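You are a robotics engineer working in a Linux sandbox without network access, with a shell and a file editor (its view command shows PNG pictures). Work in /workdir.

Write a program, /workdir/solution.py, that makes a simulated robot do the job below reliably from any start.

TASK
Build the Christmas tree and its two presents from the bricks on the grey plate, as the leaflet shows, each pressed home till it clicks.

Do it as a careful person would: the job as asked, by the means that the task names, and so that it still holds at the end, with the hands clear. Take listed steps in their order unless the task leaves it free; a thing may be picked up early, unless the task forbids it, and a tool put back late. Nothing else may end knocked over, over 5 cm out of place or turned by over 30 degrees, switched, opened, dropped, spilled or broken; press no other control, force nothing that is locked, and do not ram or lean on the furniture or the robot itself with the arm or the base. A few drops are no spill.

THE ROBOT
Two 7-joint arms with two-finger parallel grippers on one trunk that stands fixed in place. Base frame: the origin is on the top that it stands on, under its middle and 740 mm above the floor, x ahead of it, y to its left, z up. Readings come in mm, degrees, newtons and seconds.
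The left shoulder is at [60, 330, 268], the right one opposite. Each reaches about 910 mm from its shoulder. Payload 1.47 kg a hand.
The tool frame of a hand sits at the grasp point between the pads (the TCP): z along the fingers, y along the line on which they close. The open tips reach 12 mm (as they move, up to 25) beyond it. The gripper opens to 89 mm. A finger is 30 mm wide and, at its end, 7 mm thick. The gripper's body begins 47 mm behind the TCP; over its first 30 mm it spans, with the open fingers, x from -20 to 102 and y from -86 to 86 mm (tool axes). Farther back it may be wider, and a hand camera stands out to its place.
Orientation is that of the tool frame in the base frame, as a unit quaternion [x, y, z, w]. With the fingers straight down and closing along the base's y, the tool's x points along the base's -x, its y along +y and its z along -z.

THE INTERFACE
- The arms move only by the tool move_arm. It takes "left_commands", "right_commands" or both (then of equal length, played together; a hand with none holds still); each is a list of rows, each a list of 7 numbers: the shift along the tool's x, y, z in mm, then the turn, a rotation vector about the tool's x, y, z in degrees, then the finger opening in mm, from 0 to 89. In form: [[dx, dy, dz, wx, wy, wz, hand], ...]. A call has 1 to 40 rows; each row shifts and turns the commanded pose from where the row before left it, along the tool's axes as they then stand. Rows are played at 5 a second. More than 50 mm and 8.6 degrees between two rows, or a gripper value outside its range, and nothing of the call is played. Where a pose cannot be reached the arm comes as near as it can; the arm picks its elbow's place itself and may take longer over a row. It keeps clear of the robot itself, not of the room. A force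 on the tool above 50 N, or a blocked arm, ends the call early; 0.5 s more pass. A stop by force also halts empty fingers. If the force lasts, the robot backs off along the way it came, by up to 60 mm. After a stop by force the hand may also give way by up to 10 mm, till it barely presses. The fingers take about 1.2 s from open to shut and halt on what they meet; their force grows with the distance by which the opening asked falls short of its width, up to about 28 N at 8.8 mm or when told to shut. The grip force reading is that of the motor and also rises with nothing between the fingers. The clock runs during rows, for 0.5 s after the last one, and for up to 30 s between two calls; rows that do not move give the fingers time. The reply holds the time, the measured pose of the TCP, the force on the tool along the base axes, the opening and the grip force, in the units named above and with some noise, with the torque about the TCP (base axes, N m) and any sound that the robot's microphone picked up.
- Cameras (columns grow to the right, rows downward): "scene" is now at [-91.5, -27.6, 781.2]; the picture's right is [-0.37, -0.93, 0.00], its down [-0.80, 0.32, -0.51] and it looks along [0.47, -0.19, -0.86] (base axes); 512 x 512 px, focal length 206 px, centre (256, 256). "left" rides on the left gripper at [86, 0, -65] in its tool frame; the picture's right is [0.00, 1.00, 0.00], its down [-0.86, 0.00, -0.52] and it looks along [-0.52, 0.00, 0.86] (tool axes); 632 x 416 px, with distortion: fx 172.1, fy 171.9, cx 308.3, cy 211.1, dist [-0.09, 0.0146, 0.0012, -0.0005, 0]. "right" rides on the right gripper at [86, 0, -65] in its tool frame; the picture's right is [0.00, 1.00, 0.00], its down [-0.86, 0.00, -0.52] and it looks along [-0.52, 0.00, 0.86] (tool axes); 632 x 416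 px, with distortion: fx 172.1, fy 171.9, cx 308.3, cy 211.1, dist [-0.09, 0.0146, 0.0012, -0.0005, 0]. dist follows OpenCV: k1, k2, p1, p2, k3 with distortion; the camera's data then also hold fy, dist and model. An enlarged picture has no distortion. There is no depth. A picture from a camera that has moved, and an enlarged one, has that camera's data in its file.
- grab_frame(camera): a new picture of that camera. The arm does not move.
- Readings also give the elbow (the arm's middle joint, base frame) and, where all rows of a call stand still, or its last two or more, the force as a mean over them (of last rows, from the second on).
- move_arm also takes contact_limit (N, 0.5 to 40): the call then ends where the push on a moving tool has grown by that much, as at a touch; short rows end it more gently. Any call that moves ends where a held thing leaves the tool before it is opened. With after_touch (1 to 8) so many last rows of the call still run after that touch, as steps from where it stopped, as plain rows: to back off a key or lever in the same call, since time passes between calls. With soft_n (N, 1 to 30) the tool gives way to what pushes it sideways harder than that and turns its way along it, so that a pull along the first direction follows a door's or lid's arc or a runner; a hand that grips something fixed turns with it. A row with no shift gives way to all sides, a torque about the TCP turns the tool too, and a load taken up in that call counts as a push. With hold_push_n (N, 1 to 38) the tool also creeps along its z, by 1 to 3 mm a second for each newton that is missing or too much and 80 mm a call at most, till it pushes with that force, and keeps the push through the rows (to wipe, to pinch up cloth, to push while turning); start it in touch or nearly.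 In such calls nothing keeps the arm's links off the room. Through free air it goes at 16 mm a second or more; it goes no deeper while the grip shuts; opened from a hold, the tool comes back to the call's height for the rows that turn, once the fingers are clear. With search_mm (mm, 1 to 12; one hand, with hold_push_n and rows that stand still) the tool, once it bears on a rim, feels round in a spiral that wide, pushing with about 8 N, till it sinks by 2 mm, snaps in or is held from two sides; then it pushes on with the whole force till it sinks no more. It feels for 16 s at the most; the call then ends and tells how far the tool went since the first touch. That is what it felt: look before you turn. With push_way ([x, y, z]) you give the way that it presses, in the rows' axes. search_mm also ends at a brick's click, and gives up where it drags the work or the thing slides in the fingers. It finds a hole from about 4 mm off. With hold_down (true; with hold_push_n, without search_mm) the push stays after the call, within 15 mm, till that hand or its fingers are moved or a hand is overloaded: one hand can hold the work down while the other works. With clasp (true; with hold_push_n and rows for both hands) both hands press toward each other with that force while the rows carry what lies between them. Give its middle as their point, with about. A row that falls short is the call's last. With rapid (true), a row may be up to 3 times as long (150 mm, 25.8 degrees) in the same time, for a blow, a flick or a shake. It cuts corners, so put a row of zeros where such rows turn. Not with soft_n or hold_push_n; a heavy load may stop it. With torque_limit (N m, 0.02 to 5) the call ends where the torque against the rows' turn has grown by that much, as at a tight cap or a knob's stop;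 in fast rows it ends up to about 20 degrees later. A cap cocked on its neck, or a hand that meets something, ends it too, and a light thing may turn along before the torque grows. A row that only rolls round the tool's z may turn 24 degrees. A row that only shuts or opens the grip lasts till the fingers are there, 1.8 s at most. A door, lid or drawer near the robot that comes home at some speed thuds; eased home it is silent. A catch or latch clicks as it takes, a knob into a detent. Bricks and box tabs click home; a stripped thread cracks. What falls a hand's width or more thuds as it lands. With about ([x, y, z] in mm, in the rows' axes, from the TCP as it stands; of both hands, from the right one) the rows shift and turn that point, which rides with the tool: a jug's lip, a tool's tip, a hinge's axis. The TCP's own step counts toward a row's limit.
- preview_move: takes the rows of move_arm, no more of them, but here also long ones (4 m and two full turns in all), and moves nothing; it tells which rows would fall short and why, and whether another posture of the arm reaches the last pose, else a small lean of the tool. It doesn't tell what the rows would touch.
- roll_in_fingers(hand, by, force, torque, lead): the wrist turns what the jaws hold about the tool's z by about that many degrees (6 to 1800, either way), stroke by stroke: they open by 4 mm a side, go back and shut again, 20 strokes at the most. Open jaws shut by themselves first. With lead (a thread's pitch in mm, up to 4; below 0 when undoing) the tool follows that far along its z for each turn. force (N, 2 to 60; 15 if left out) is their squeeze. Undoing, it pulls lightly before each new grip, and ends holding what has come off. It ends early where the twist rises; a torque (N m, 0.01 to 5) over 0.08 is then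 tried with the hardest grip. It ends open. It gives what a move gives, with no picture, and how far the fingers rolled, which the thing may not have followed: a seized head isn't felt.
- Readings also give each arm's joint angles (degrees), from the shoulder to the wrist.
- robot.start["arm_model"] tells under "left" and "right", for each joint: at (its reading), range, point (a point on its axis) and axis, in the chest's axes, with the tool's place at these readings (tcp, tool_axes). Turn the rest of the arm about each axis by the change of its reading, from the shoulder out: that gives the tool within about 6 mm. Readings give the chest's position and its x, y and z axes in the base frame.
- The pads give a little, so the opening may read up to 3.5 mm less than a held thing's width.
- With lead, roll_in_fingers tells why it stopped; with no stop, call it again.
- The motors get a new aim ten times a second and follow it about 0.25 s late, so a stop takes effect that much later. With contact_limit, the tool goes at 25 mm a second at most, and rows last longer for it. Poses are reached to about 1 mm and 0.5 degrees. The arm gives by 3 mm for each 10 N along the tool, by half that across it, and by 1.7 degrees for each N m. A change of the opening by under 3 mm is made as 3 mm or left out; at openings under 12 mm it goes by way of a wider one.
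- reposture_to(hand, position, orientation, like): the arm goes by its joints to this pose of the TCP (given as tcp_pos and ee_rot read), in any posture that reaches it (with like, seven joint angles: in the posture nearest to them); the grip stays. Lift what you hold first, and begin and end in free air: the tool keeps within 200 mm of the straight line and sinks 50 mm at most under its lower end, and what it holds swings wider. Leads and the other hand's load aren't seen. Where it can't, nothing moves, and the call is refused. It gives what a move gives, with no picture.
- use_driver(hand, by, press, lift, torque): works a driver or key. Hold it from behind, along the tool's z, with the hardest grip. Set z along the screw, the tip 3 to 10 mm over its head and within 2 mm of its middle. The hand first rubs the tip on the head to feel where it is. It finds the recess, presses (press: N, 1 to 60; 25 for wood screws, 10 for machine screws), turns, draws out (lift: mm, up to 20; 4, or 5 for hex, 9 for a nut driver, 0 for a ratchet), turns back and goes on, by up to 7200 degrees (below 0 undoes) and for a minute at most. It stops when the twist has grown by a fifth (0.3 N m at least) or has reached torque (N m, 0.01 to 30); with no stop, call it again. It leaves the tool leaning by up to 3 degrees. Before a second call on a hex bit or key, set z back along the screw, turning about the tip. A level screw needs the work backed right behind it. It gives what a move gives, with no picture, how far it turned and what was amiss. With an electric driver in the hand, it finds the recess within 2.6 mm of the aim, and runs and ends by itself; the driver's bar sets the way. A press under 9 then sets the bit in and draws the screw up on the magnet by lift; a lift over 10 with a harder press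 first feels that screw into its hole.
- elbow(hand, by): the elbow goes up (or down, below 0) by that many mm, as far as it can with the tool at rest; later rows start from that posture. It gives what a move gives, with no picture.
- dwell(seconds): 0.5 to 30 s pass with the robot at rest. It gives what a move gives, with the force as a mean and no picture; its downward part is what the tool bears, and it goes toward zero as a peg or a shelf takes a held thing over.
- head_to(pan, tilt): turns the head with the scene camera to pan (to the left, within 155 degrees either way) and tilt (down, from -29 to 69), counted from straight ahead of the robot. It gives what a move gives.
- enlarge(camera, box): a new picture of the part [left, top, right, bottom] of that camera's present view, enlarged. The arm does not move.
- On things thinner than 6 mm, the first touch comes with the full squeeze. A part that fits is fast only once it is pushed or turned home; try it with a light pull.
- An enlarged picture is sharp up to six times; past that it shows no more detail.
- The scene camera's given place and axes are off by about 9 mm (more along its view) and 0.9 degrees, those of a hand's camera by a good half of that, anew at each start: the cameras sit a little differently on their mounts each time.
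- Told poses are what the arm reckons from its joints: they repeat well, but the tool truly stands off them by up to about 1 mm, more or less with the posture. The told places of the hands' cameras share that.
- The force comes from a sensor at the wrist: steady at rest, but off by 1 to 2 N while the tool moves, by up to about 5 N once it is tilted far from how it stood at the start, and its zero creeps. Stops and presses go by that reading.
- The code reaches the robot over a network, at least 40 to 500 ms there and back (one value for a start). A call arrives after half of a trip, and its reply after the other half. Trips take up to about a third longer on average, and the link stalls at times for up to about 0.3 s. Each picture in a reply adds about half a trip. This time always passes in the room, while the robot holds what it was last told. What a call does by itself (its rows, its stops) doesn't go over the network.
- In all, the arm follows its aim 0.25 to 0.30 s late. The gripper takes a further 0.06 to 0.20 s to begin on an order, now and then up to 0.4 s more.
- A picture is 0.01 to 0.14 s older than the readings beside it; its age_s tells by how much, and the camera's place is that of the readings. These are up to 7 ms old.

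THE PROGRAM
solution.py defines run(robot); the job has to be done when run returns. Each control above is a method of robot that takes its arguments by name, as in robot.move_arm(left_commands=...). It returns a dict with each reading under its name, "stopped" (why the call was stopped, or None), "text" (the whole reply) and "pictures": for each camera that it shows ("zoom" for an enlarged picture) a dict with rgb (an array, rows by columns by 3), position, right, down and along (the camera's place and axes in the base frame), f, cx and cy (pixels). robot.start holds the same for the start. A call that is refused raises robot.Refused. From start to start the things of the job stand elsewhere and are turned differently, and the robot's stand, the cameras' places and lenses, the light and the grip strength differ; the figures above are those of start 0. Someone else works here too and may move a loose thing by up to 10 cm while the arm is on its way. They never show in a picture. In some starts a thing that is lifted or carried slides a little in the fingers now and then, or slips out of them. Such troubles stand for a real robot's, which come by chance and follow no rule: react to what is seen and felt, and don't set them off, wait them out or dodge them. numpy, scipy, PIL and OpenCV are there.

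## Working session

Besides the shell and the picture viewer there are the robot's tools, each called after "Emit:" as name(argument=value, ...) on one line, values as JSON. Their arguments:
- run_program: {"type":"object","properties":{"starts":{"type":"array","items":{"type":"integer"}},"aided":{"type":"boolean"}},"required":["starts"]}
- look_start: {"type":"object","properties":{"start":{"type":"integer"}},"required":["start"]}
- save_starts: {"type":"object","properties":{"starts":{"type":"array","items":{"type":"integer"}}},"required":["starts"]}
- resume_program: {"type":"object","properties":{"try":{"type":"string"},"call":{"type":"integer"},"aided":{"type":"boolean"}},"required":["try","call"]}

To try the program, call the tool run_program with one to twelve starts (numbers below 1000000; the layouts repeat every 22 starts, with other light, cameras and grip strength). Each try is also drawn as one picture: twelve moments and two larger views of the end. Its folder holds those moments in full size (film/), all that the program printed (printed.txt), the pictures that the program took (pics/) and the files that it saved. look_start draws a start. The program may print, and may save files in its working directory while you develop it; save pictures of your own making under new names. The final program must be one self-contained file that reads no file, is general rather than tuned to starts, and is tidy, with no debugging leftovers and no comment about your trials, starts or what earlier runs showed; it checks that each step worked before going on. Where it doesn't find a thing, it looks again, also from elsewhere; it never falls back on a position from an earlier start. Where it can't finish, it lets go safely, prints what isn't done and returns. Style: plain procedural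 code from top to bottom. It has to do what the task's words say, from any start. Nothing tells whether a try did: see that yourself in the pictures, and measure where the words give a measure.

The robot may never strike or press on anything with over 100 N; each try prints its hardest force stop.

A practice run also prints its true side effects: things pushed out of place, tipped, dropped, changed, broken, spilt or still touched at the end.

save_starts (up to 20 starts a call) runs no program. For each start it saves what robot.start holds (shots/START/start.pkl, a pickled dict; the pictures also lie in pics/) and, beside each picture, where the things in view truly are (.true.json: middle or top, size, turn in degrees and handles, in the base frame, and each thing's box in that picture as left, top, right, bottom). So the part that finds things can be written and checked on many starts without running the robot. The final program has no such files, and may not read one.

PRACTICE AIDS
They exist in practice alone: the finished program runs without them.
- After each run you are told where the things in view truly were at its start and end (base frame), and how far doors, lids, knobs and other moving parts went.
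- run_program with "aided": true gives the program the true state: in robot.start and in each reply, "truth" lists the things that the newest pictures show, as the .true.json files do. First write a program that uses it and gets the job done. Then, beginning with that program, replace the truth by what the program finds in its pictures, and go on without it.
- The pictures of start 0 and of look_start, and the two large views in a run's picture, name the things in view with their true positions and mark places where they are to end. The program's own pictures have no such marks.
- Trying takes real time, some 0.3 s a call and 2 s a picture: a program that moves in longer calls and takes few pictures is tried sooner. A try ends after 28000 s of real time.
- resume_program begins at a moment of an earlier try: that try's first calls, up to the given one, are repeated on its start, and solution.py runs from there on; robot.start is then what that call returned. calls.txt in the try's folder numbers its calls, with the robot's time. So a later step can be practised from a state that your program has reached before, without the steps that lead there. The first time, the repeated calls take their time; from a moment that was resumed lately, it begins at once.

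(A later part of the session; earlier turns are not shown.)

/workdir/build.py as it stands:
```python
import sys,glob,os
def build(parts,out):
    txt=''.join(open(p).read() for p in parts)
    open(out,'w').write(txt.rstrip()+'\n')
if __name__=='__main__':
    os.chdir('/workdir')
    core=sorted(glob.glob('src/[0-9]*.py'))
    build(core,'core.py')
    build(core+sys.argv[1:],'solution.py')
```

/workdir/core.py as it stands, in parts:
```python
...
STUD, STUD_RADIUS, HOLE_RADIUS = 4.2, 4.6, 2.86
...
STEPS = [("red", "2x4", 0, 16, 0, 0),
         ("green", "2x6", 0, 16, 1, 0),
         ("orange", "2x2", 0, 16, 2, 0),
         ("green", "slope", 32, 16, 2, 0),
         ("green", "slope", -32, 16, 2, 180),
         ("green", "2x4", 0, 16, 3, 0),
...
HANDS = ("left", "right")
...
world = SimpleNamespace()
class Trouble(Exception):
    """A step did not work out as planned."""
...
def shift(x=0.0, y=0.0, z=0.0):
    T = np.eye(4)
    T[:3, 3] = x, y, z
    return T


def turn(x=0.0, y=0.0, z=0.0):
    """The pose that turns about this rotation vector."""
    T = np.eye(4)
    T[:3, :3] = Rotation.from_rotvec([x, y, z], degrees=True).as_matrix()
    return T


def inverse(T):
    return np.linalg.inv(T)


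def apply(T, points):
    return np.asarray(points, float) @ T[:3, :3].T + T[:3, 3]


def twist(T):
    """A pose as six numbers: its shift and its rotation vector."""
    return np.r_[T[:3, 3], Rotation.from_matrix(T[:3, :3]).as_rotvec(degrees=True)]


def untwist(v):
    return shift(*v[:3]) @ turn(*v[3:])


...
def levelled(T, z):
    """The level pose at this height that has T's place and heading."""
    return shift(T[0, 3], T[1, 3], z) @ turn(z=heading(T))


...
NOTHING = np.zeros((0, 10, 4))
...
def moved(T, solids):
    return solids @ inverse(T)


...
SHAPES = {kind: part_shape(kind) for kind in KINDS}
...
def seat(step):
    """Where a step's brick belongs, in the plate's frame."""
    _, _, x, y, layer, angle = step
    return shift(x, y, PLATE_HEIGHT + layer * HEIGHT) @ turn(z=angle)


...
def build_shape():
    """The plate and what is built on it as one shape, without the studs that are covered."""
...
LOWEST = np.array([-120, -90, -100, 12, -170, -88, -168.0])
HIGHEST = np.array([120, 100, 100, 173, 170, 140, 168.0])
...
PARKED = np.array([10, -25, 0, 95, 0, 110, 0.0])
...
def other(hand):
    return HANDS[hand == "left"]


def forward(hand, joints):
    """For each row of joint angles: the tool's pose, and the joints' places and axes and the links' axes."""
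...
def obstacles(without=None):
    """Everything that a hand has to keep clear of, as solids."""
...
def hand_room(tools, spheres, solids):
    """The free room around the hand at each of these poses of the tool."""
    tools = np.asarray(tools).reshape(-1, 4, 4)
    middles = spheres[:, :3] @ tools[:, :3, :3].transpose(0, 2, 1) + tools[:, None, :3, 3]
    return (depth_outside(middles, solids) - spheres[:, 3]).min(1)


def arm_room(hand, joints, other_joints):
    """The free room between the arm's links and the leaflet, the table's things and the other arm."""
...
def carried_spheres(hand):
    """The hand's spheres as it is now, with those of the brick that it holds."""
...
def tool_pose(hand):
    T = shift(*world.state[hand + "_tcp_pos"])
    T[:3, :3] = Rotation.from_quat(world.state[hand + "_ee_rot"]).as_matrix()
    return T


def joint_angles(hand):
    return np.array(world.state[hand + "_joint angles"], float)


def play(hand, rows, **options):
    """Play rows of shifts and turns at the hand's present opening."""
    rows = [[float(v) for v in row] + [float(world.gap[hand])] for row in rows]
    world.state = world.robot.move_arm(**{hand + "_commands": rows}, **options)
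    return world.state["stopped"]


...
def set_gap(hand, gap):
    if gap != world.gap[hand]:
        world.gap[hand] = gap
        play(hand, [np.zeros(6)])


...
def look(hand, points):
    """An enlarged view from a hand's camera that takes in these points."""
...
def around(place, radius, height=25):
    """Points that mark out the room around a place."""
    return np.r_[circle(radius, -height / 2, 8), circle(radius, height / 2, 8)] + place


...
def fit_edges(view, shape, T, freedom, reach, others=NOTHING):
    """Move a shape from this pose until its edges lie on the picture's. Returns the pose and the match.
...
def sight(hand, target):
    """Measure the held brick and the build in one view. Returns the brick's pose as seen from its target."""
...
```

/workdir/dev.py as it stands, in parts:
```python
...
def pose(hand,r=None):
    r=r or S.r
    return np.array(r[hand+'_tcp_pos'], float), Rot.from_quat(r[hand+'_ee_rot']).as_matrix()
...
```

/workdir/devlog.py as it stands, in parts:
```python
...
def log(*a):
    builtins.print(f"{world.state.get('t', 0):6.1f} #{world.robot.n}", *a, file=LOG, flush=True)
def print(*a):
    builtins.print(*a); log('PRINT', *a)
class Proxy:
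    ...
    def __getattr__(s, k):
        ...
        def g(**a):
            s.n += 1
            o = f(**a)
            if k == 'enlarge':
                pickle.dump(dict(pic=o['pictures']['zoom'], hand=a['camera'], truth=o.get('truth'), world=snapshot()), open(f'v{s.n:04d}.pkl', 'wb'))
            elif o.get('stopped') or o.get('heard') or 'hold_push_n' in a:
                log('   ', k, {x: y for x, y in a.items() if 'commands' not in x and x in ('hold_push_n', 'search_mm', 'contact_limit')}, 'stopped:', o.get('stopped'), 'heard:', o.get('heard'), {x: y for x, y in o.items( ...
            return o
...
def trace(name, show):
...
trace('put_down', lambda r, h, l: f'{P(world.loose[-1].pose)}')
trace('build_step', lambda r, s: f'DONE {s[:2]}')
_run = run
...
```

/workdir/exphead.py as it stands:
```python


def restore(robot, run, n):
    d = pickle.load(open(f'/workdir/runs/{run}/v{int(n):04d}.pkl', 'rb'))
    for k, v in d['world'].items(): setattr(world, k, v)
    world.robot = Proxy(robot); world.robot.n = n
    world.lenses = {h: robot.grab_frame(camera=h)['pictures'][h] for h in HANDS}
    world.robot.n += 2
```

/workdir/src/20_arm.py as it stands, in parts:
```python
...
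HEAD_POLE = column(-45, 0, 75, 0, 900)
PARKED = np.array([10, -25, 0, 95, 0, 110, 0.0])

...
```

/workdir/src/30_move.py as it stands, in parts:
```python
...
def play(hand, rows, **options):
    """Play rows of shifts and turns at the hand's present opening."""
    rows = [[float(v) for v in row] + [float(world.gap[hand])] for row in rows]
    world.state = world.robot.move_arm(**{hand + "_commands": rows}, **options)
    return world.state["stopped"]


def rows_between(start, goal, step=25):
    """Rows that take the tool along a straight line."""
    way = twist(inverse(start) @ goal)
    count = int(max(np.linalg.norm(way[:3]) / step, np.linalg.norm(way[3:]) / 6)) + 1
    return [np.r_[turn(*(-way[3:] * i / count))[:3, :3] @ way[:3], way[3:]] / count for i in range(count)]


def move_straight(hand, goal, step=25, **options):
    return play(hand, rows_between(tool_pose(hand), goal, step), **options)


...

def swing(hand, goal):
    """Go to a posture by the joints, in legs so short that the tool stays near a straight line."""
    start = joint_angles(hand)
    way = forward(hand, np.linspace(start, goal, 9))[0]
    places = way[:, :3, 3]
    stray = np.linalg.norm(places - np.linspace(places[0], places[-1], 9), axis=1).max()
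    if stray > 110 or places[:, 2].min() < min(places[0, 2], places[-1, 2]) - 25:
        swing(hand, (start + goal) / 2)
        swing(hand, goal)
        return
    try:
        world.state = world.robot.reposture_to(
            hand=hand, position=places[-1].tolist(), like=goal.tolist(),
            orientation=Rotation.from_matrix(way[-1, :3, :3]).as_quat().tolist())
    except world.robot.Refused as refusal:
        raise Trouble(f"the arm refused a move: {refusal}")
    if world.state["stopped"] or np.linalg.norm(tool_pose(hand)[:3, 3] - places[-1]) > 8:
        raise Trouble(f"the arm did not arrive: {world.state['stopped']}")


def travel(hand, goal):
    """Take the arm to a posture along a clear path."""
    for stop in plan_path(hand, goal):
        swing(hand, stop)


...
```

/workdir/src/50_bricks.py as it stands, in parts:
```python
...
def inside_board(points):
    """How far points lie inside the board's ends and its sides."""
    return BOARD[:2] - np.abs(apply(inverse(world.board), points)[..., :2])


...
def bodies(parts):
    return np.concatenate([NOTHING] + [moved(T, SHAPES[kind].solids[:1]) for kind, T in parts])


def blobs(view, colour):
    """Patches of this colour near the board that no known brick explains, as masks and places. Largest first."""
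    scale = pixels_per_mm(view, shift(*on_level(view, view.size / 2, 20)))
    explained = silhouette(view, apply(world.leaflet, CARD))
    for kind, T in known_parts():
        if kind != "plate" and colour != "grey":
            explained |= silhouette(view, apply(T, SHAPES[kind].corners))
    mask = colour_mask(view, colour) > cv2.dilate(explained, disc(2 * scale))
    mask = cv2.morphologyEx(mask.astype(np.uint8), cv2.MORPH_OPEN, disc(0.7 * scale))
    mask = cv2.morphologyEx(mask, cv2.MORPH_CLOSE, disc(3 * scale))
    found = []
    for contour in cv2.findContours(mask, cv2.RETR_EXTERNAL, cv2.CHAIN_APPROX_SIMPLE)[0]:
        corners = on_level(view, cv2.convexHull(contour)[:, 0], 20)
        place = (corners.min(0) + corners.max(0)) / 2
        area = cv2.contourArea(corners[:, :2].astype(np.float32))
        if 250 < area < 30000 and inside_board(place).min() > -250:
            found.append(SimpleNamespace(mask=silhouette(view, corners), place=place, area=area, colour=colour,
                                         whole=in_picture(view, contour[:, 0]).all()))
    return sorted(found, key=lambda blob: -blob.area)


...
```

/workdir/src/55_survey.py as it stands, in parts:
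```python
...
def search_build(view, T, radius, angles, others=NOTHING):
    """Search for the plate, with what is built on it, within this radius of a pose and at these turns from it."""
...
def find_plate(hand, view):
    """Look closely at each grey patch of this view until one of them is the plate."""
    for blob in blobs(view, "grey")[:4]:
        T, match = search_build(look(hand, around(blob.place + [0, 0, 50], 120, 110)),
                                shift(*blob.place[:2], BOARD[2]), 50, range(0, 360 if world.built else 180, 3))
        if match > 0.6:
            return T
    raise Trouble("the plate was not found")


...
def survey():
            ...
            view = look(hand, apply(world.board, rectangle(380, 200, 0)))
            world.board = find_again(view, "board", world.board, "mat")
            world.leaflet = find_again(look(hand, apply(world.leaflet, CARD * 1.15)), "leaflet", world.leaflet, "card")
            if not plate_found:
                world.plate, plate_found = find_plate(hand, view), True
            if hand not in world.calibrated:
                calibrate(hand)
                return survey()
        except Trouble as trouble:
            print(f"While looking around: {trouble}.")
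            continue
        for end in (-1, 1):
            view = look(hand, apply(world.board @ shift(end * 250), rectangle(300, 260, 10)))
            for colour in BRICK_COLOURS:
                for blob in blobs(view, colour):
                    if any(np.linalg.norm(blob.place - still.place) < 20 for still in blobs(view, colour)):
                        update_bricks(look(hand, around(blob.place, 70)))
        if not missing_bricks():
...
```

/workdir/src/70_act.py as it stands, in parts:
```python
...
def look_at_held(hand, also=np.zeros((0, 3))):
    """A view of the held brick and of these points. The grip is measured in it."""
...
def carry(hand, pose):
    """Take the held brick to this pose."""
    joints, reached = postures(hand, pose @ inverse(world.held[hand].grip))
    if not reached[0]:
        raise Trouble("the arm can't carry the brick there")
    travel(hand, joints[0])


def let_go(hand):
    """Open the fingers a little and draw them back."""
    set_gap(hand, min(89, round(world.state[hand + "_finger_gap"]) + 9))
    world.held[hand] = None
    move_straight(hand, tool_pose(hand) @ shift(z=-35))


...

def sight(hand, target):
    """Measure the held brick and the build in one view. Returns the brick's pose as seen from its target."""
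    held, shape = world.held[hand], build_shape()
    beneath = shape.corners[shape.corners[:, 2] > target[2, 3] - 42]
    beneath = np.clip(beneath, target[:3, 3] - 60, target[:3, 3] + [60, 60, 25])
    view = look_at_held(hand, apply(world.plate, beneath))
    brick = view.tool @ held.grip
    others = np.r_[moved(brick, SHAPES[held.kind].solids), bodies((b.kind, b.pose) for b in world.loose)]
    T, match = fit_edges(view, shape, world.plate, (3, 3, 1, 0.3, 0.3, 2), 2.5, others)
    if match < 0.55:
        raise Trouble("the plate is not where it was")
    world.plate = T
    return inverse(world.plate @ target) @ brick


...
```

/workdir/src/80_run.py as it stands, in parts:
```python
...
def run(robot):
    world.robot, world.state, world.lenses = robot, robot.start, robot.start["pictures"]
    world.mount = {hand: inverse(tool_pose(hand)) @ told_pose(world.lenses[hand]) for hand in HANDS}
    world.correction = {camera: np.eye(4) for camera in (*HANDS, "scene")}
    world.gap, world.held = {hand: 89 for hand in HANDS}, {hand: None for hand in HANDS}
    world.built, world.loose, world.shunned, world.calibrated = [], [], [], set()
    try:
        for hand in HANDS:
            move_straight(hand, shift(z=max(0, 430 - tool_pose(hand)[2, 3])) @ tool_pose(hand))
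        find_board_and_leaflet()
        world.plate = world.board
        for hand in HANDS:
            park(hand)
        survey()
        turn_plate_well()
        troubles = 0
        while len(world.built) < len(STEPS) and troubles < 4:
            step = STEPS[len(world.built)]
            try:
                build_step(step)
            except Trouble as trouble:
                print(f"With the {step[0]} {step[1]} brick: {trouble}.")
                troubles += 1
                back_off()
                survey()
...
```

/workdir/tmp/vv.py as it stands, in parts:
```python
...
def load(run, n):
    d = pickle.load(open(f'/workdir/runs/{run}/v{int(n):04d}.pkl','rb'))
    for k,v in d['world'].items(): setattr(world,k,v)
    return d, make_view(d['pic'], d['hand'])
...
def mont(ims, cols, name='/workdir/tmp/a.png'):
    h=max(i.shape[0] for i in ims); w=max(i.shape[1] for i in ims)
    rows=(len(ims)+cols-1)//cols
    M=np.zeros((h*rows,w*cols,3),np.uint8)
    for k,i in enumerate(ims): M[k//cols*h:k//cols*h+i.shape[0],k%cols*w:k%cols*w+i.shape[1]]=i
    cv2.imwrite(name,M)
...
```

```bash
cd /workdir && cat runs/017_start7/log.txt | cut -c1-200 | grep -v "^right\|^chest"
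```

```text
  88.9 #69 sight off [-0.6   0.06  3.16  0.09 -0.05 -0.05] m [0.83, 0.92] grip [ 1.09  0.08 32.39 -0.35  0.2  -0.08] plate [ 481.4 -206.     9.6   -0.2    0.2] (0.1s)
  88.9 #70     move_arm {'hold_push_n': 4} stopped: None heard: None {} [[-0.8, 0.1, 4.7]]
  92.0 #70 PUSH 4 [-0.63  0.29  3.16 -0.02 -0.16 -0.05] ([-0.8, 0.1, 4.7], [0.02, 0.03, 0.05]) None
  92.0 #71     move_arm {'hold_push_n': 8} stopped: None heard: None {} [[-0.7, 0.9, 8.3]]
  94.6 #71 PUSH 8 [-0.53  0.22  3.06  0.21 -0.16 -0.05] ([-0.7, 0.9, 8.3], [0.01, 0.11, 0.03]) None
  94.6 #72     move_arm {'hold_push_n': 12} stopped: None heard: None {} [[-1.0, 0.4, 11.5]]
  97.2 #72 PUSH 12 [-0.47  0.22  2.87  0.21 -0.28 -0.05] ([-1.0, 0.4, 11.5], [0.05, 0.06, 0.01]) None
  97.2 #73     move_arm {'hold_push_n': 15} stopped: None heard: None {} [[0.7, -0.7, 13.9]]
  99.7 #73 PUSH 15 [-0.5   0.19  2.67 -0.02 -0.39 -0.06] ([0.7, -0.7, 13.9], [0.01, -0.05, 0.2]) None
  99.7 #74     move_arm {'hold_push_n': 18} stopped: None heard: None {} [[-0.6, 0.3, 18.8]]
 102.3 #74 PUSH 18 [-0.53  0.12  2.46 -0.14 -0.16 -0.28] ([-0.6, 0.3, 18.8], [0.02, -0.06, 0.24]) None
 102.3 #75     move_arm {'hold_push_n': 21} stopped: None heard: None {} [[0.0, 0.3, 21.1]]
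 104.9 #75 PUSH 21 [-0.47  0.16  2.37 -0.25 -0.28 -0.28] ([0.0, 0.3, 21.1], [0.04, -0.03, 0.19]) None
 104.9 #76     move_arm {'hold_push_n': 24} stopped: None heard: click {} [[0.5, -0.3, 24.2]]
 107.5 #76 PUSH 24 [-0.42  0.06 -0.24 -0.25 -0.16 -0.4 ] ([0.5, -0.3, 24.2], [0.07, 0.1, 0.21]) click
 107.5 #77 sight off [-0.65 -0.04 -0.2  -0.16  0.07 -0.14] m [0.82, 0.9] grip [ 1.02  0.1  32.27 -0.17  0.02 -0.24] plate [ 481.5 -205.9    9.6   -0.3    0.1] (0.1s)
 107.5 #77 t: 107.5
left_tcp_pos: [480.1, -189.8, 48.1]
left_ee_rot: [1.0, -0.006, -0.002, 0.0]
left_ft_force: [0.5, -0.3, 24.2]
left_mean force: [0.18, 0.05, 22.55]
left_moment: [0.07, 0.1, 0.21]
left_finger_gap: 31.5
left_gripper_force: 28.0
left_joint angles: [51.1, 51.2, -0.2, 70.7, 0.5, 58.2, 50.1]
left_elbow: [224.0, 127.0, 410.9]
left joints allow a turn about the tool's z of: [250.0, -140.0]
head pan, tilt: [-24.3, 56.8]
heard: click
 107.5 #78     move_arm {'hold_push_n': 1} stopped: None heard: None {} [[-0.2, -1.0, 1.1]]
 110.2 #78 PUSH 1 [-3.5   2.62 -0.   -0.16 -0.04 -1.4 ] ([-0.2, -1.0, 1.1], [0.05, 0.13, 0.07]) None
 110.2 #79 sight TROUBLE the plate is not where it was
```

```bash
cd /workdir && cat > exp.py <<'EOF'
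def run(robot):
    restore(robot, '016_start7', 66)
    hand = 'left'
    target = seat(STEPS[0])
    held = world.held[hand]
    if (world.plate @ target)[:3,0] @ (tool_pose(hand) @ held.grip)[:3,0] < 0: target = target @ turn(z=180)
    def rel(): return twist(inverse(world.plate @ target) @ tool_pose(hand) @ held.grip)
    def F(): return world.state[hand + '_ft_force'], world.state[hand + '_moment']
    def relax():
        s = world.state
        world.state = world.robot.reposture_to(hand=hand, position=s[hand + '_tcp_pos'], orientation=s[hand + '_ee_rot'], like=s[hand + '_joint angles'])
        log('RELAX', rel(), F(), world.state['stopped'])
    sight(hand, target)
    for n in (18, 28):
        play(hand, np.zeros((10, 6)), hold_push_n=n, soft_n=1)
        log('PUSH', n, rel(), F(), world.state.get('heard'))
        sight(hand, target)
        relax()
        sight(hand, target)
    set_gap(hand, 42)
    log('OPEN', 1, rel(), F(), world.state.get('heard'))
    play(hand, [[0, 0, -25, 0, 0, 0]])
    set_gap(hand, 8)
    play(hand, [[0, 0, 1.5, 0, 0, 0]] * 14, contact_limit=3)
    log('TOUCH', tool_pose(hand)[:3, 3], F(), world.state[hand + '_finger_gap'])
    for n in (38,):
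        play(hand, np.zeros((12, 6)), hold_push_n=n, soft_n=1)
        log('PUSH', n, tool_pose(hand)[:3, 3], F(), world.state.get('heard'))
        look(hand, around(world.plate[:3, 3], 60))
        relax()
    log('END', tool_pose(hand)[:3, 3])
EOF
python3 build.py devlog.py exphead.py exp.py
```

```text
(no output)
```

Emit:
resume_program(try="016_start7", call=66)

```text
start 7: the program ran to its end; ended at 107 s after 18 calls; force stops 0; side effects: brick tree is still touched; picture: runs/018_start7/film.png
truly, at the start (base frame, mm): grey base plate middle [482.0, -206.0, 15.0], turned 0.0 degrees; red two-by-four brick middle [217.0, -332.0, 22.0], turned -178.0 degrees; green two-by-six brick middle [649.0, -271.0, 22.0], turned 1.0 degrees; orange two-by-two brick middle [333.0, -134.0, 22.0], turned 176.0 degrees; green two-by-two sloped brick middle [369.0, -223.0, 22.0], turned 152.0 degrees; green two-by-two sloped brick middle [265.0, -133.0, 22.0], turned -178.0 degrees; green two-by-four brick middle [750.0, -346.0, 22.0], turned 164.0 degrees; green two-by-two sloped brick middle [615.0, -198.0, 22.0], turned -3.0 degrees; green two-by-two sloped brick middle [613.0, -131.0, 22.0], turned -178.0 degrees; green two-by-two brick middle [171.0, -207.0, 22.0], turned 87.0 degrees; yellow round brick middle [121.0, -161.0, 12.0], turned 178.0 degrees; blue two-by-two brick middle [669.0, -339.0, 22.0], turned -64.0 degrees; red two-by-two brick middle [306.0, -267.0, 22.0], turned 93.0 degrees; brick tree leaflet middle [379.0, 119.0, 133.0], turned -8.0 degrees; brick board middle [480.0, -205.0, 5.0], turned 0.0 degrees
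truly, at the end (base frame, mm): grey base plate middle [482.0, -206.0, 15.0], turned 0.0 degrees; red two-by-four brick middle [482.0, -191.0, 28.0], turned 180.0 degrees; green two-by-six brick middle [649.0, -271.0, 22.0], turned 1.0 degrees; orange two-by-two brick middle [333.0, -135.0, 22.0], turned 176.0 degrees; green two-by-two sloped brick middle [369.0, -223.0, 22.0], turned 152.0 degrees; green two-by-two sloped brick middle [265.0, -133.0, 22.0], turned -178.0 degrees; green two-by-four brick middle [750.0, -346.0, 22.0], turned 164.0 degrees; green two-by-two sloped brick middle [615.0, -198.0, 22.0], turned -3.0 degrees; green two-by-two sloped brick middle [613.0, -131.0, 22.0], turned -178.0 degrees; green two-by-two brick middle [171.0, -207.0, 22.0], turned 87.0 degrees; yellow round brick middle [121.0, -161.0, 12.0], turned 178.0 degrees; blue two-by-two brick middle [669.0, -339.0, 22.0], turned -64.0 degrees; red two-by-two brick middle [306.0, -267.0, 22.0], turned 93.0 degrees; brick board middle [480.0, -205.0, 5.0], turned 0.0 degrees; brick tree leaflet middle [379.0, 119.0, 133.0], turned -8.0 degrees
```

```bash
cd /workdir && cat runs/018_start7/log.txt | cut -c1-200 | grep -v "^right\|^chest"
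```

```text
  88.9 #69 sight off [-0.61  0.05  3.15  0.08 -0.04 -0.05] m [0.83, 0.91] grip [ 1.08  0.09 32.4  -0.36  0.19 -0.08] plate [ 481.4 -206.     9.6   -0.2    0.2] (0.1s)
  88.9 #70     move_arm {'hold_push_n': 18} stopped: None heard: None {} [[-1.6, 1.0, 18.3]]
  92.0 #70 PUSH 18 [-0.45  0.22  2.65  0.19 -0.16 -0.05] ([-1.6, 1.0, 18.3], [0.05, 0.03, 0.01]) None
  92.0 #71 sight off [-0.52  0.01  2.5   0.14 -0.2  -0.  ] m [0.84, 0.91] grip [ 1.18  0.1  32.36 -0.41  0.29 -0.12] plate [ 481.6 -205.8    9.8   -0.2    0.2] (0.1s)
  93.0 #72 RELAX [-0.86  0.41  2.69  0.14  0.02 -0.  ] ([0.0, 0.1, -0.7], [0.0, 0.0, 0.01]) None
  93.0 #73 sight off [-0.6  -0.01  2.43 -0.02  0.12  0.03] m [0.83, 0.91] grip [ 1.08  0.14 32.41 -0.47  0.16 -0.14] plate [ 481.2 -205.4   10.    -0.2    0.2] (0.1s)
  93.0 #74     move_arm {'hold_push_n': 28} stopped: None heard: click {} [[0.6, 0.6, 26.2]]
  95.8 #74 PUSH 28 [ 0.44 -1.33 -1.06 -0.25 -0.11  0.15] ([0.6, 0.6, 26.2], [-0.04, 0.1, 0.01]) click
  95.8 #75 sight off [-0.65  0.02 -0.38  0.14  0.26 -0.02] m [0.81, 0.89] grip [ 0.95  0.03 32.17 -0.06 -0.15 -0.06] plate [ 482.2 -206.6    9.5   -0.2    0.1] (0.1s)
  96.7 #76 RELAX [-0.92  0.12 -0.28  0.14  0.37 -0.02] ([-0.3, 0.3, -0.1], [0.02, -0.02, 0.04]) None
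  96.7 #77 sight off [-0.61  0.   -0.33  0.08  0.28  0.01] m [0.81, 0.9] grip [ 1.    0.06 32.11 -0.13 -0.16 -0.1 ] plate [ 482.  -206.5    9.6   -0.1    0.2] (0.1s)
  98.2 #78 OPEN 1 [-0.62  0.    0.67  0.08  0.28  0.01] ([0.0, 0.0, -0.1], [-0.01, 0.01, 0.02]) None
 100.4 #81     move_arm {'contact_limit': 3} stopped: stopped in row 9 (left hand): the force on the tool changed by as much as was asked; the commanded pose now lies on the row's line, as far along a
 102.7 #81 TOUCH [ 480.9 -191.2   64.7] ([-0.2, 0.3, 0.6], [-0.02, -0.01, 0.02]) 7.2
 102.7 #82     move_arm {'hold_push_n': 38} stopped: None heard: None {} [[-0.1, 0.4, 38.0]]
 105.7 #82 PUSH 38 [ 481.2 -191.9   64.5] ([-0.1, 0.4, 38.0], [0.03, -0.02, 0.01]) None
 106.7 #84 RELAX [-0.02 -1.38 16.58 -0.26 -0.18  0.01] ([-0.1, 0.4, 0.8], [-0.01, 0.0, 0.01]) None
 106.7 #84 END [ 481.  -191.8   64.7]
```

```bash
cd /workdir && python3 build.py && cat > tmp/t11.py <<'EOF'
import sys; sys.path.insert(0,'/workdir/tmp')
from vv import *
np.set_printoptions(precision=1, suppress=True, linewidth=200)
d,v=load('013_start7',76)
hand='left'; world.held[hand]=None
start=joint_angles(hand); goal=PARKED
print(start, joint_angles('right'))
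spheres, solids = carried_spheres(hand), obstacles()
for up_start, up_goal in ((0,0),(10,0),(18,10),(30,0),(30,18),(45,0),(45,45)):
    stops = [start]
    for q, up in ((start, up_start), (goal, up_goal)):
        if up: stops.append(np.clip(q - np.multiply(up, [0, 0.6, 0, 0.6, 0, -0.6, 0]), LOWEST, HIGHEST))
    stops.append(goal)
    q = np.concatenate([np.linspace(a, b, int(abs(b - a).max() / 6) + 2) for a, b in zip(stops, stops[1:])])
    print(up_start,up_goal,hand_room(forward(hand, q)[0], spheres, solids).round(), arm_room(hand, q, joint_angles(other(hand))).round(),sep='\n')
EOF
python3 tmp/t11.py
```

```text
[63.9 56.5 -0.5 54.4  0.2 69.4 33.5] [  9.7 -24.9   0.   94.9   0.3 110.1  -0.1]
0
0
[ 32.  76. 120. 161. 201. 193. 170. 146. 121.  96.  71.  57.  63.  75.  87.]
[ 19.  -0. -25. -22.   4.  34.  47.  42.  63.  82.  97. 103. 113. 109. 104.]
10
0
[ 32.  85. 140. 140. 178. 215. 249. 240. 210. 179. 148. 118.  88.  63.  71.  74.  87.]
[ 19. -11. -63. -63. -92. -74. -28.  25.  50.  41.  61.  80.  96. 103. 113. 108. 104.]
18
10
[ 32. 129. 171. 171. 203. 238. 273. 269. 237. 204. 172. 140. 110.  87.  95.  95. 104. 104.  98.  87.]
[  19.  -53. -126. -126. -106.  -66.   -9.   49.   49.   53.   75.   92.  110.  118.  115.  109.  104.  104.  104.  104.]
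30
0
[ 32. 113. 173. 166. 154. 154. 201. 244. 291. 255. 212. 169. 128.  89.  83.  76.  87.]
[  19.  -37. -110. -121.  -87.  -87.  -46.    5.   55.   50.   55.   77.   94.  104.  115.  110.  104.]
30
18
[ 32. 113. 173. 166. 154. 154. 199. 229. 269. 291. 256. 221. 187. 155. 125. 105. 111. 109. 113. 113. 103.  87.]
[  19.  -37. -110. -121.  -87.  -87.  -46.    9.   48.   54.   48.   71.   90.  115.  121.  121.  115.  109.  104.  104.  104.  104.]
45
0
[ 32. 129. 171. 159. 182. 204. 204. 221. 261. 283. 283. 243. 203. 163. 125.  92.  90.  79.  87.]
[  19.  -53. -126. -109.  -49.   15.   15.   42.   42.   59.   46.   60.   78.   93.  111.  115.  116.  110.  104.]
45
45
[ 32. 129. 171. 159. 182. 204. 204. 234. 248. 249. 243. 230. 211. 201. 171. 152. 143. 142. 141. 142. 155. 155. 129. 122. 113. 103.  87.]
[  19.  -53. -126. -109.  -49.   15.   15.   51.   48.   55.   66.   85.  108.  128.  135.  130.  125.  120.  114.  109.  104.  104.  104.  104.  104.  104.  104.]
```

```bash
cd /workdir && cat > tmp/t12.py <<'EOF'
import sys,pickle,cv2,numpy as np
sys.path.insert(0,'/workdir/tmp')
from vv import mont
ims=[]
for s in range(20):
    d=pickle.load(open(f'/workdir/data/{s}.pkl','rb'))
    e=[e for e in d['log'] if e['tag']=='scene_park'][0]
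    im=cv2.resize(e['pic']['rgb'][...,::-1],(320,320),interpolation=cv2.INTER_AREA); cv2.putText(im,str(s),(5,20),0,0.7,(0,255,255),2); ims.append(im)
mont(ims,5)
EOF
python3 tmp/t12.py
```

```text
(no output)
```

View /workdir/tmp/a.png

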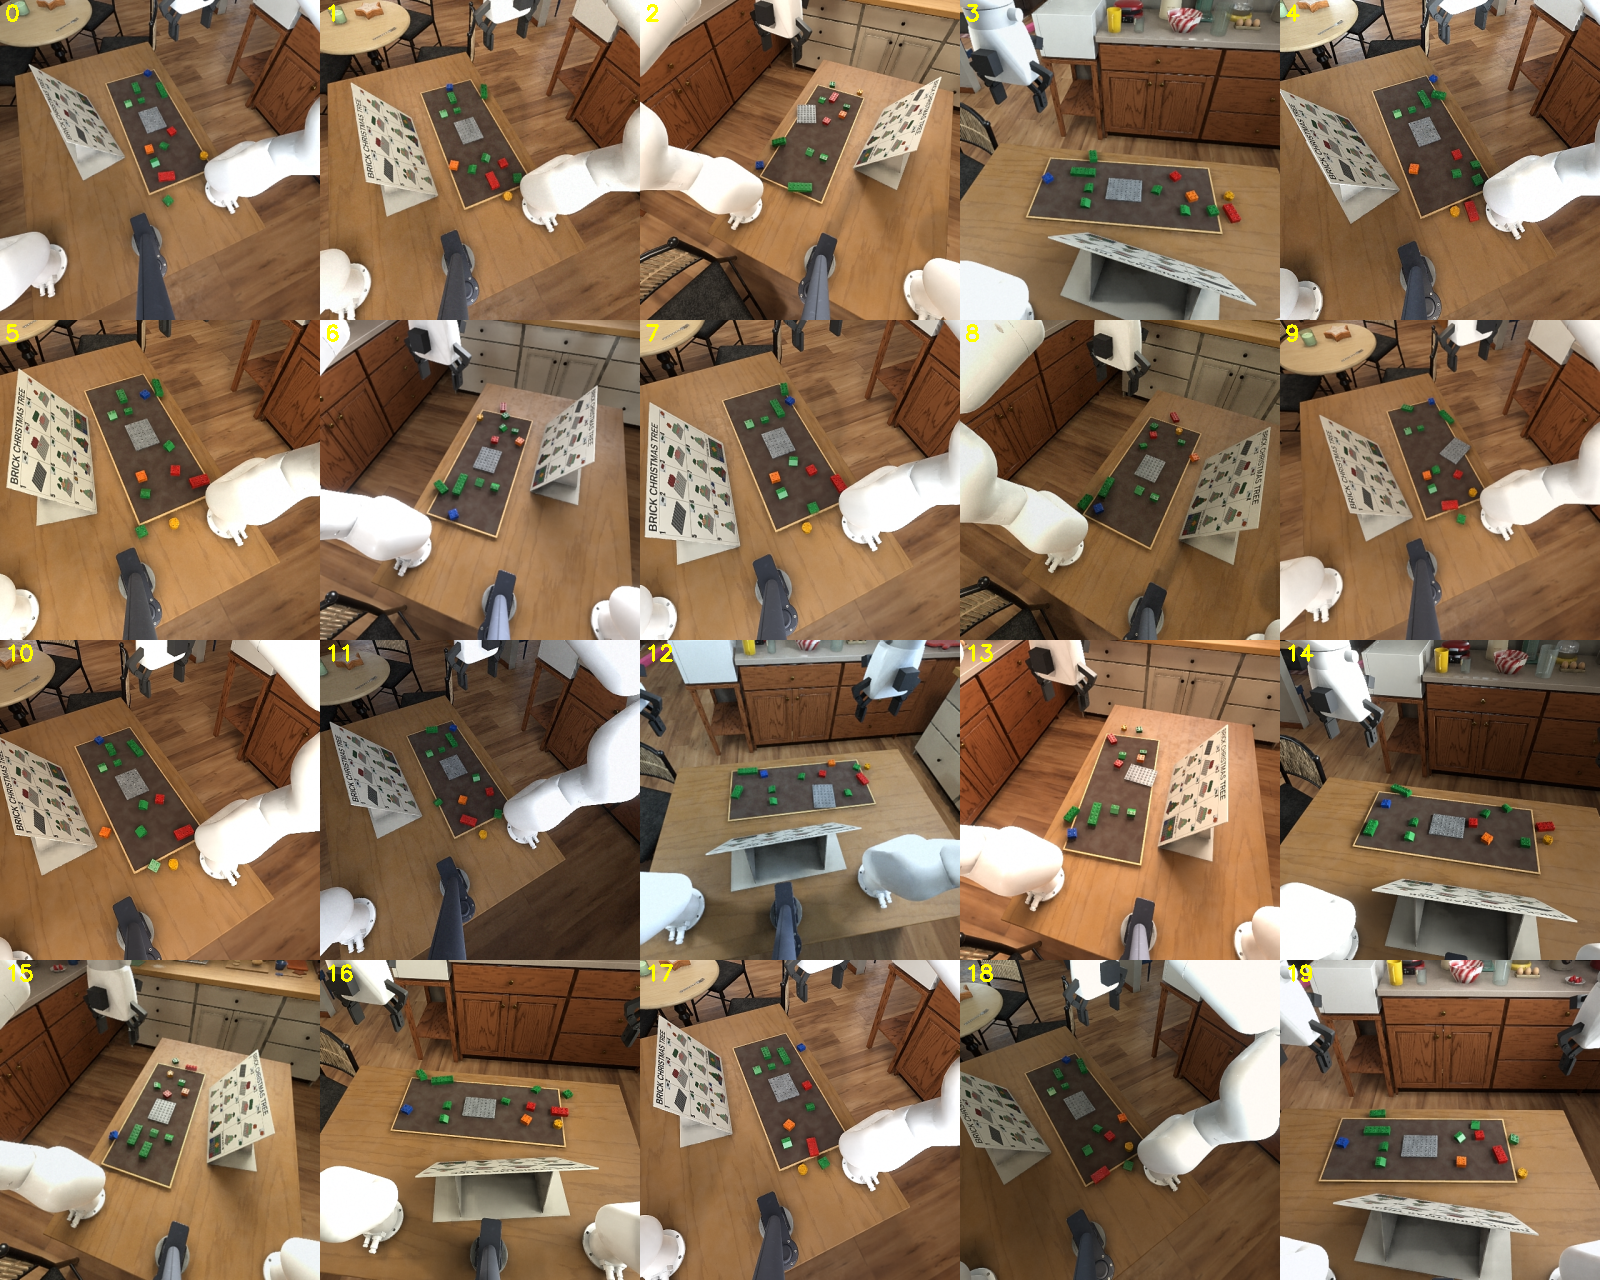

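```bash
cd /workdir && python3 - <<'EOF'
s=open('src/20_arm.py').read()
s=s.replace("PARKED = np.array([10, -25, 0, 95, 0, 110, 0.0])","PARKED = np.array([-55, -25, 0, 95, 0, 110, 0.0])")
open('src/20_arm.py','w').write(s)

s=open('src/30_move.py').read()
s=s.replace('''    """Play rows of shifts and turns at the hand's present opening."""
    rows = [[float(v) for v in row] + [float(world.gap[hand])] for row in rows]
    world.state = world.robot.move_arm(**{hand + "_commands": rows}, **options)
    return world.state["stopped"]
''','''    """Play rows of shifts and turns at the hand's present opening. Returns why they were stopped, if they were."""
    commands = [[float(v) for v in row] + [float(world.gap[hand])] for row in rows]
    world.state = world.robot.move_arm(**{hand + "_commands": commands}, **options)
    for row in rows:
        world.aim[hand] = world.aim[hand] @ untwist(row)
    if world.state["stopped"] or np.abs(twist(inverse(world.aim[hand]) @ tool_pose(hand))).max() > 3:
        world.aim[hand] = tool_pose(hand)
    return world.state["stopped"]
''').replace("rows_between(tool_pose(hand), goal, step)","rows_between(world.aim[hand], goal, step)")
a=s.index('def swing'); b=s.index('def travel')
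s=s[:a]+'''def aim_at(hand, T, joints):
    """Send the arm to a pose by its joints."""
    world.state = world.robot.reposture_to(hand=hand, position=T[:3, 3].tolist(), like=joints.tolist(),
                                           orientation=Rotation.from_matrix(T[:3, :3]).as_quat().tolist())
    world.aim[hand] = tool_pose(hand) if world.state["stopped"] else T


def relax(hand):
    """Take any load off the arm by aiming it at where it is."""
    aim_at(hand, tool_pose(hand), joint_angles(hand))


def swing(hand, goal):
    """Go to a posture by the joints, in legs so short that the tool stays near a straight line."""
    start = joint_angles(hand)
    way = forward(hand, np.linspace(start, goal, 9))[0]
    places = way[:, :3, 3]
    stray = np.linalg.norm(places - np.linspace(places[0], places[-1], 9), axis=1).max()
    if stray > 110 or places[:, 2].min() < min(places[0, 2], places[-1, 2]) - 25:
        swing(hand, (start + goal) / 2)
        swing(hand, goal)
        return
    aim_at(hand, way[-1], goal)
    if world.state["stopped"] or np.linalg.norm(tool_pose(hand)[:3, 3] - places[-1]) > 8:
        raise Trouble(f"the arm did not arrive: {world.state['stopped']}")


'''+s[b:]
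open('src/30_move.py','w').write(s)

s=open('src/70_act.py').read()
a=s.index('def sight')
s=s[:a]+'''def fit_build(view, T, others):
    """Find the plate and what is built on it at or near this pose."""
    fit = fit_edges(view, build_shape(), T, (4, 4, 2, 0.5, 0.5, 3), 3, others)
    if fit[1] < 0.78:
        fit = max(fit, search_build(view, T, 12, range(-8, 9, 2), others), key=lambda fit: fit[1])
    if fit[1] < 0.6:
        raise Trouble("the plate is not where it was")
    world.plate = fit[0]


def sight(hand, target):
    """Measure the held brick and the build in one view. Returns the brick's pose as seen from its target."""
    held, corners = world.held[hand], build_shape().corners
    beneath = corners[corners[:, 2] > target[2, 3] - 42]
    beneath = np.clip(beneath, target[:3, 3] - 60, target[:3, 3] + [60, 60, 25])
    view = look_at_held(hand, apply(world.plate, beneath))
    brick = view.tool @ held.grip
    fit_build(view, world.plate, np.r_[moved(brick, SHAPES[held.kind].solids), loose_bodies()])
    return inverse(world.plate @ target) @ brick


def locate_build(hand):
    """Make sure where the plate is, in a view of all of it."""
    held = world.held[hand]
    view = look(hand, apply(world.plate, build_shape().corners * [1.3, 1.4, 1]))
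    fit_build(view, world.plate, moved(view.tool @ held.grip, SHAPES[held.kind].solids) if held else NOTHING)
    return view


def touch_down(hand, depth):
    """Lower the tool gently until it touches something. Returns whether it did."""
    return move_straight(hand, shift(*(-depth * world.plate[:3, 2])) @ world.aim[hand], step=0.8, contact_limit=3)


def press(hand, force):
    """Push down on the build in stages, giving way sideways. Returns whether a brick clicked."""
    start, clicked = tool_pose(hand), False
    for share in (0.3, 0.6, 0.85, 1):
        down = -world.plate[:3, 2] @ tool_pose(hand)[:3, :3]
        stopped = play(hand, np.zeros((8, 6)), hold_push_n=share * force, soft_n=1, push_way=down.tolist())
        clicked |= "click" in str(world.state.get("heard"))
        if stopped or start[2, 3] - tool_pose(hand)[2, 3] > STUD + 2:
            break
    relax(hand)
    return clicked


def line_up(hand, target, height):
    """Bring the held brick to this height over its target, and correct it by eye until it hangs true."""
    for _ in range(4):
        goal = world.plate @ target @ shift(z=height) @ inverse(world.held[hand].grip)
        if move_straight(hand, goal, contact_limit=8):
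            raise Trouble("the brick met something on its way down")
        sight(hand, target)
        miss = inverse(world.plate @ target @ shift(z=height)) @ goal @ world.held[hand].grip
        if np.abs(twist(miss)).max() < 1:
            return


def place(hand, step, target):
    """Line the held brick up over its studs, press it home and let go."""
    held = world.held[hand]
    aside = shift(x=2) if held.kind == "slope" else np.eye(4)  # a slope comes down clear of its neighbour
    top = max(build_shape().corners[:, 2].max() + 12 - target[2, 3], 20)
    carry(hand, world.plate @ target @ shift(z=top) @ aside)
    locate_build(hand)
    line_up(hand, target @ aside, top)
    for nudge in ((0, 0), (0, 0), (0.7, 0), (-0.7, 0), (0, 0.7), (0, -0.7)):
        line_up(hand, target @ aside, 7)
        move_straight(hand, world.plate @ target @ shift(*nudge, 6) @ inverse(held.grip))
        touch_down(hand, 9)
        clicked = press(hand, 28)
        if clicked:
            world.plate = levelled(tool_pose(hand) @ held.grip @ inverse(target), world.plate[2, 3])
        off = twist(sight(hand, target))
        if clicked or off[2] < 1:
            world.built.append(step)
            let_go(hand)
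            return
    raise Trouble("the brick did not click home")
'''
open('src/70_act.py','w').write(s)

s=open('src/50_bricks.py').read()
s=s.replace('''def blobs(view''','''def loose_bodies():
    return bodies((brick.kind, brick.pose) for brick in world.loose)


def blobs(view''')
open('src/50_bricks.py','w').write(s)

s=open('src/55_survey.py').read()
s=s.replace('for blob in blobs(view, "grey")[:4]:','for blob in sorted(blobs(view, "grey")[:5], key=lambda blob: -inside_board(blob.place).min()):')
open('src/55_survey.py','w').write(s)

s=open('src/80_run.py').read()
s=s.replace('''    world.gap, world.held''','''    world.aim = {hand: tool_pose(hand) for hand in HANDS}
    world.gap, world.held''').replace("            except Trouble as trouble:\n                print(f\"With","            except (Trouble, robot.Refused) as trouble:\n                print(f\"With").replace("    except Trouble as trouble:\n        print(f\"Stop","    except (Trouble, robot.Refused) as trouble:\n        print(f\"Stop").replace("troubles < 4","troubles < 2")
open('src/80_run.py','w').write(s)

s=open('devlog.py').read()
s=s.replace("""elif o.get('stopped') or o.get('heard') or 'hold_push_n' in a:""","""elif (o.get('stopped') and 'as much as was asked' not in o['stopped']) or o.get('heard'):""")
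s=s.replace("trace('build_step'","""trace('touch_down', lambda r, h, d: f'{bool(r)} {twist(inverse(world.plate @ seat(STEPS[len(world.built)])) @ tool_pose(h) @ world.held[h].grip) if world.held[h] else None}')
trace('press', lambda r, h, f: f'{f} click {r} grip force {world.state[h + "_gripper_force"]}')
trace('build_step'""")
open('devlog.py','w').write(s)
EOF
python3 build.py devlog.py
```

```text
(no output)
```

Emit:
run_program(starts=[7,6])

```text
start 7: the program ran to its end; ended at 270 s after 185 calls; force stops 0; side effects: none; picture: runs/019_start7/film.png
truly, at the start (base frame, mm): grey base plate middle [482.0, -206.0, 15.0], turned 0.0 degrees; red two-by-four brick middle [217.0, -332.0, 22.0], turned -178.0 degrees; green two-by-six brick middle [649.0, -271.0, 22.0], turned 1.0 degrees; orange two-by-two brick middle [333.0, -134.0, 22.0], turned 176.0 degrees; green two-by-two sloped brick middle [369.0, -223.0, 22.0], turned 152.0 degrees; green two-by-two sloped brick middle [265.0, -133.0, 22.0], turned -178.0 degrees; green two-by-four brick middle [750.0, -346.0, 22.0], turned 164.0 degrees; green two-by-two sloped brick middle [615.0, -198.0, 22.0], turned -3.0 degrees; green two-by-two sloped brick middle [613.0, -131.0, 22.0], turned -178.0 degrees; green two-by-two brick middle [171.0, -207.0, 22.0], turned 87.0 degrees; yellow round brick middle [121.0, -161.0, 12.0], turned 178.0 degrees; blue two-by-two brick middle [669.0, -339.0, 22.0], turned -64.0 degrees; red two-by-two brick middle [306.0, -267.0, 22.0], turned 93.0 degrees; brick tree leaflet middle [379.0, 119.0, 133.0], turned -8.0 degrees; brick board middle [480.0, -205.0, 5.0], turned 0.0 degrees
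truly, at the end (base frame, mm): grey base plate middle [723.0, -218.0, 15.0], turned -1.0 degrees; red two-by-four brick middle [723.0, -202.0, 28.0], turned 179.0 degrees; green two-by-six brick middle [723.0, -202.0, 50.0], turned -1.0 degrees; orange two-by-two brick middle [333.0, -134.0, 22.0], turned 176.0 degrees; green two-by-two sloped brick middle [369.0, -223.0, 22.0], turned 152.0 degrees; green two-by-two sloped brick middle [265.0, -133.0, 22.0], turned -178.0 degrees; green two-by-four brick middle [750.0, -346.0, 22.0], turned 164.0 degrees; green two-by-two sloped brick middle [615.0, -198.0, 22.0], turned -3.0 degrees; green two-by-two sloped brick middle [613.0, -131.0, 22.0], turned -178.0 degrees; green two-by-two brick middle [171.0, -207.0, 22.0], turned 87.0 degrees; yellow round brick middle [121.0, -161.0, 12.0], turned 178.0 degrees; blue two-by-two brick middle [669.0, -339.0, 22.0], turned -64.0 degrees; red two-by-two brick middle [306.0, -267.0, 22.0], turned 93.0 degrees
With the green 2x6 brick: the plate is not where it was.
While looking around: the plate was not found.
While looking around: the plate was not found.
While looking around: the plate was not found.
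With the green 2x6 brick: no green 2x6 brick is in sight.
While looking around: the plate was not found.
While looking around: the plate was not found.
While looking around: the plate was not found.
Not built in: the green 2x6 brick.
Not built in: the orange 2x2 brick.
Not built in: the green slope brick.
Not built in: the green slope brick.
Not built in: the green 2x4 brick.
Not built in: the green slope brick.
Not built in: the green slope brick.
Not built in: the green 2x2 brick.
Not built in: the yellow round brick.
Not built in: the red 2x2 brick.
Not built in: the blue 2x2 brick.

start 6: the program crashed; ended at 177 s after 128 calls; force stops 0; side effects: brick tree is still touched; picture: runs/019_start6/film.png
truly, at the start (base frame, mm): grey base plate middle [518.0, 206.0, 15.0], turned 180.0 degrees; red two-by-four brick middle [902.0, 242.0, 12.0], turned -165.0 degrees; green two-by-six brick middle [351.0, 271.0, 22.0], turned -179.0 degrees; orange two-by-two brick middle [669.0, 94.0, 22.0], turned 69.0 degrees; green two-by-two sloped brick middle [732.0, 194.0, 22.0], turned -116.0 degrees; green two-by-two sloped brick middle [735.0, 133.0, 22.0], turned 2.0 degrees; green two-by-four brick middle [312.0, 340.0, 22.0], turned -121.0 degrees; green two-by-two sloped brick middle [385.0, 198.0, 22.0], turned 177.0 degrees; green two-by-two sloped brick middle [387.0, 131.0, 22.0], turned 2.0 degrees; green two-by-two brick middle [825.0, 208.0, 22.0], turned 53.0 degrees; yellow round brick middle [768.0, 332.0, 22.0], turned 22.0 degrees; blue two-by-two brick middle [218.0, 243.0, 22.0], turned 42.0 degrees; red two-by-two brick middle [639.0, 210.0, 22.0], turned 6.0 degrees; brick tree leaflet middle [634.0, -103.0, 133.0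], turned -180.0 degrees; brick board middle [520.0, 205.0, 5.0], turned 180.0 degrees
truly, at the end (base frame, mm): grey base plate middle [519.0, 206.0, 15.0], turned 180.0 degrees; red two-by-four brick middle [519.0, 190.0, 28.0], turned 180.0 degrees; green two-by-six brick middle [519.0, 190.0, 47.0], turned 180.0 degrees; orange two-by-two brick middle [519.0, 190.0, 67.0], turned 89.0 degrees; green two-by-two sloped brick middle [732.0, 194.0, 22.0], turned -116.0 degrees; green two-by-two sloped brick middle [735.0, 133.0, 22.0], turned 2.0 degrees; green two-by-four brick middle [312.0, 340.0, 22.0], turned -121.0 degrees; green two-by-two sloped brick middle [385.0, 198.0, 22.0], turned 177.0 degrees; green two-by-two sloped brick middle [388.0, 131.0, 22.0], turned 2.0 degrees; green two-by-two brick middle [825.0, 208.0, 22.0], turned 53.0 degrees; yellow round brick middle [768.0, 332.0, 22.0], turned 22.0 degrees; blue two-by-two brick middle [218.0, 243.0, 22.0], turned 42.0 degrees; red two-by-two brick middle [639.0, 210.0, 22.0], turned 6.0 degrees; brick board middle [520.0, 205.0, 5.0], turned -180.0 degrees; brick tree leaflet middle [634.0, -103.0, 133.0], turned -180.0 degrees
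Traceback (most recent call last):
  File "solution.py", line 1413, in run
    _run(Proxy(robot))
    ~~~~^^^^^^^^^^^^^^
  File "solution.py", line 1342, in run
    build_step(step)
    ~~~~~~~~~~^^^^^^
  File "solution.py", line 1386, in g
    try: r = f(*a, **k)
             ~^^^^^^^^^
  File "solution.py", line 1300, in build_step
    pick(plan)
    ~~~~^^^^^^
  File "solution.py", line 1138, in pick
    world.loose.remove(plan.brick)
    ~~~~~~~~~~~~~~~~~~^^^^^^^^^^^^
ValueError: The truth value of an array with more than one element is ambiguous. Use a.any() or a.all()
```

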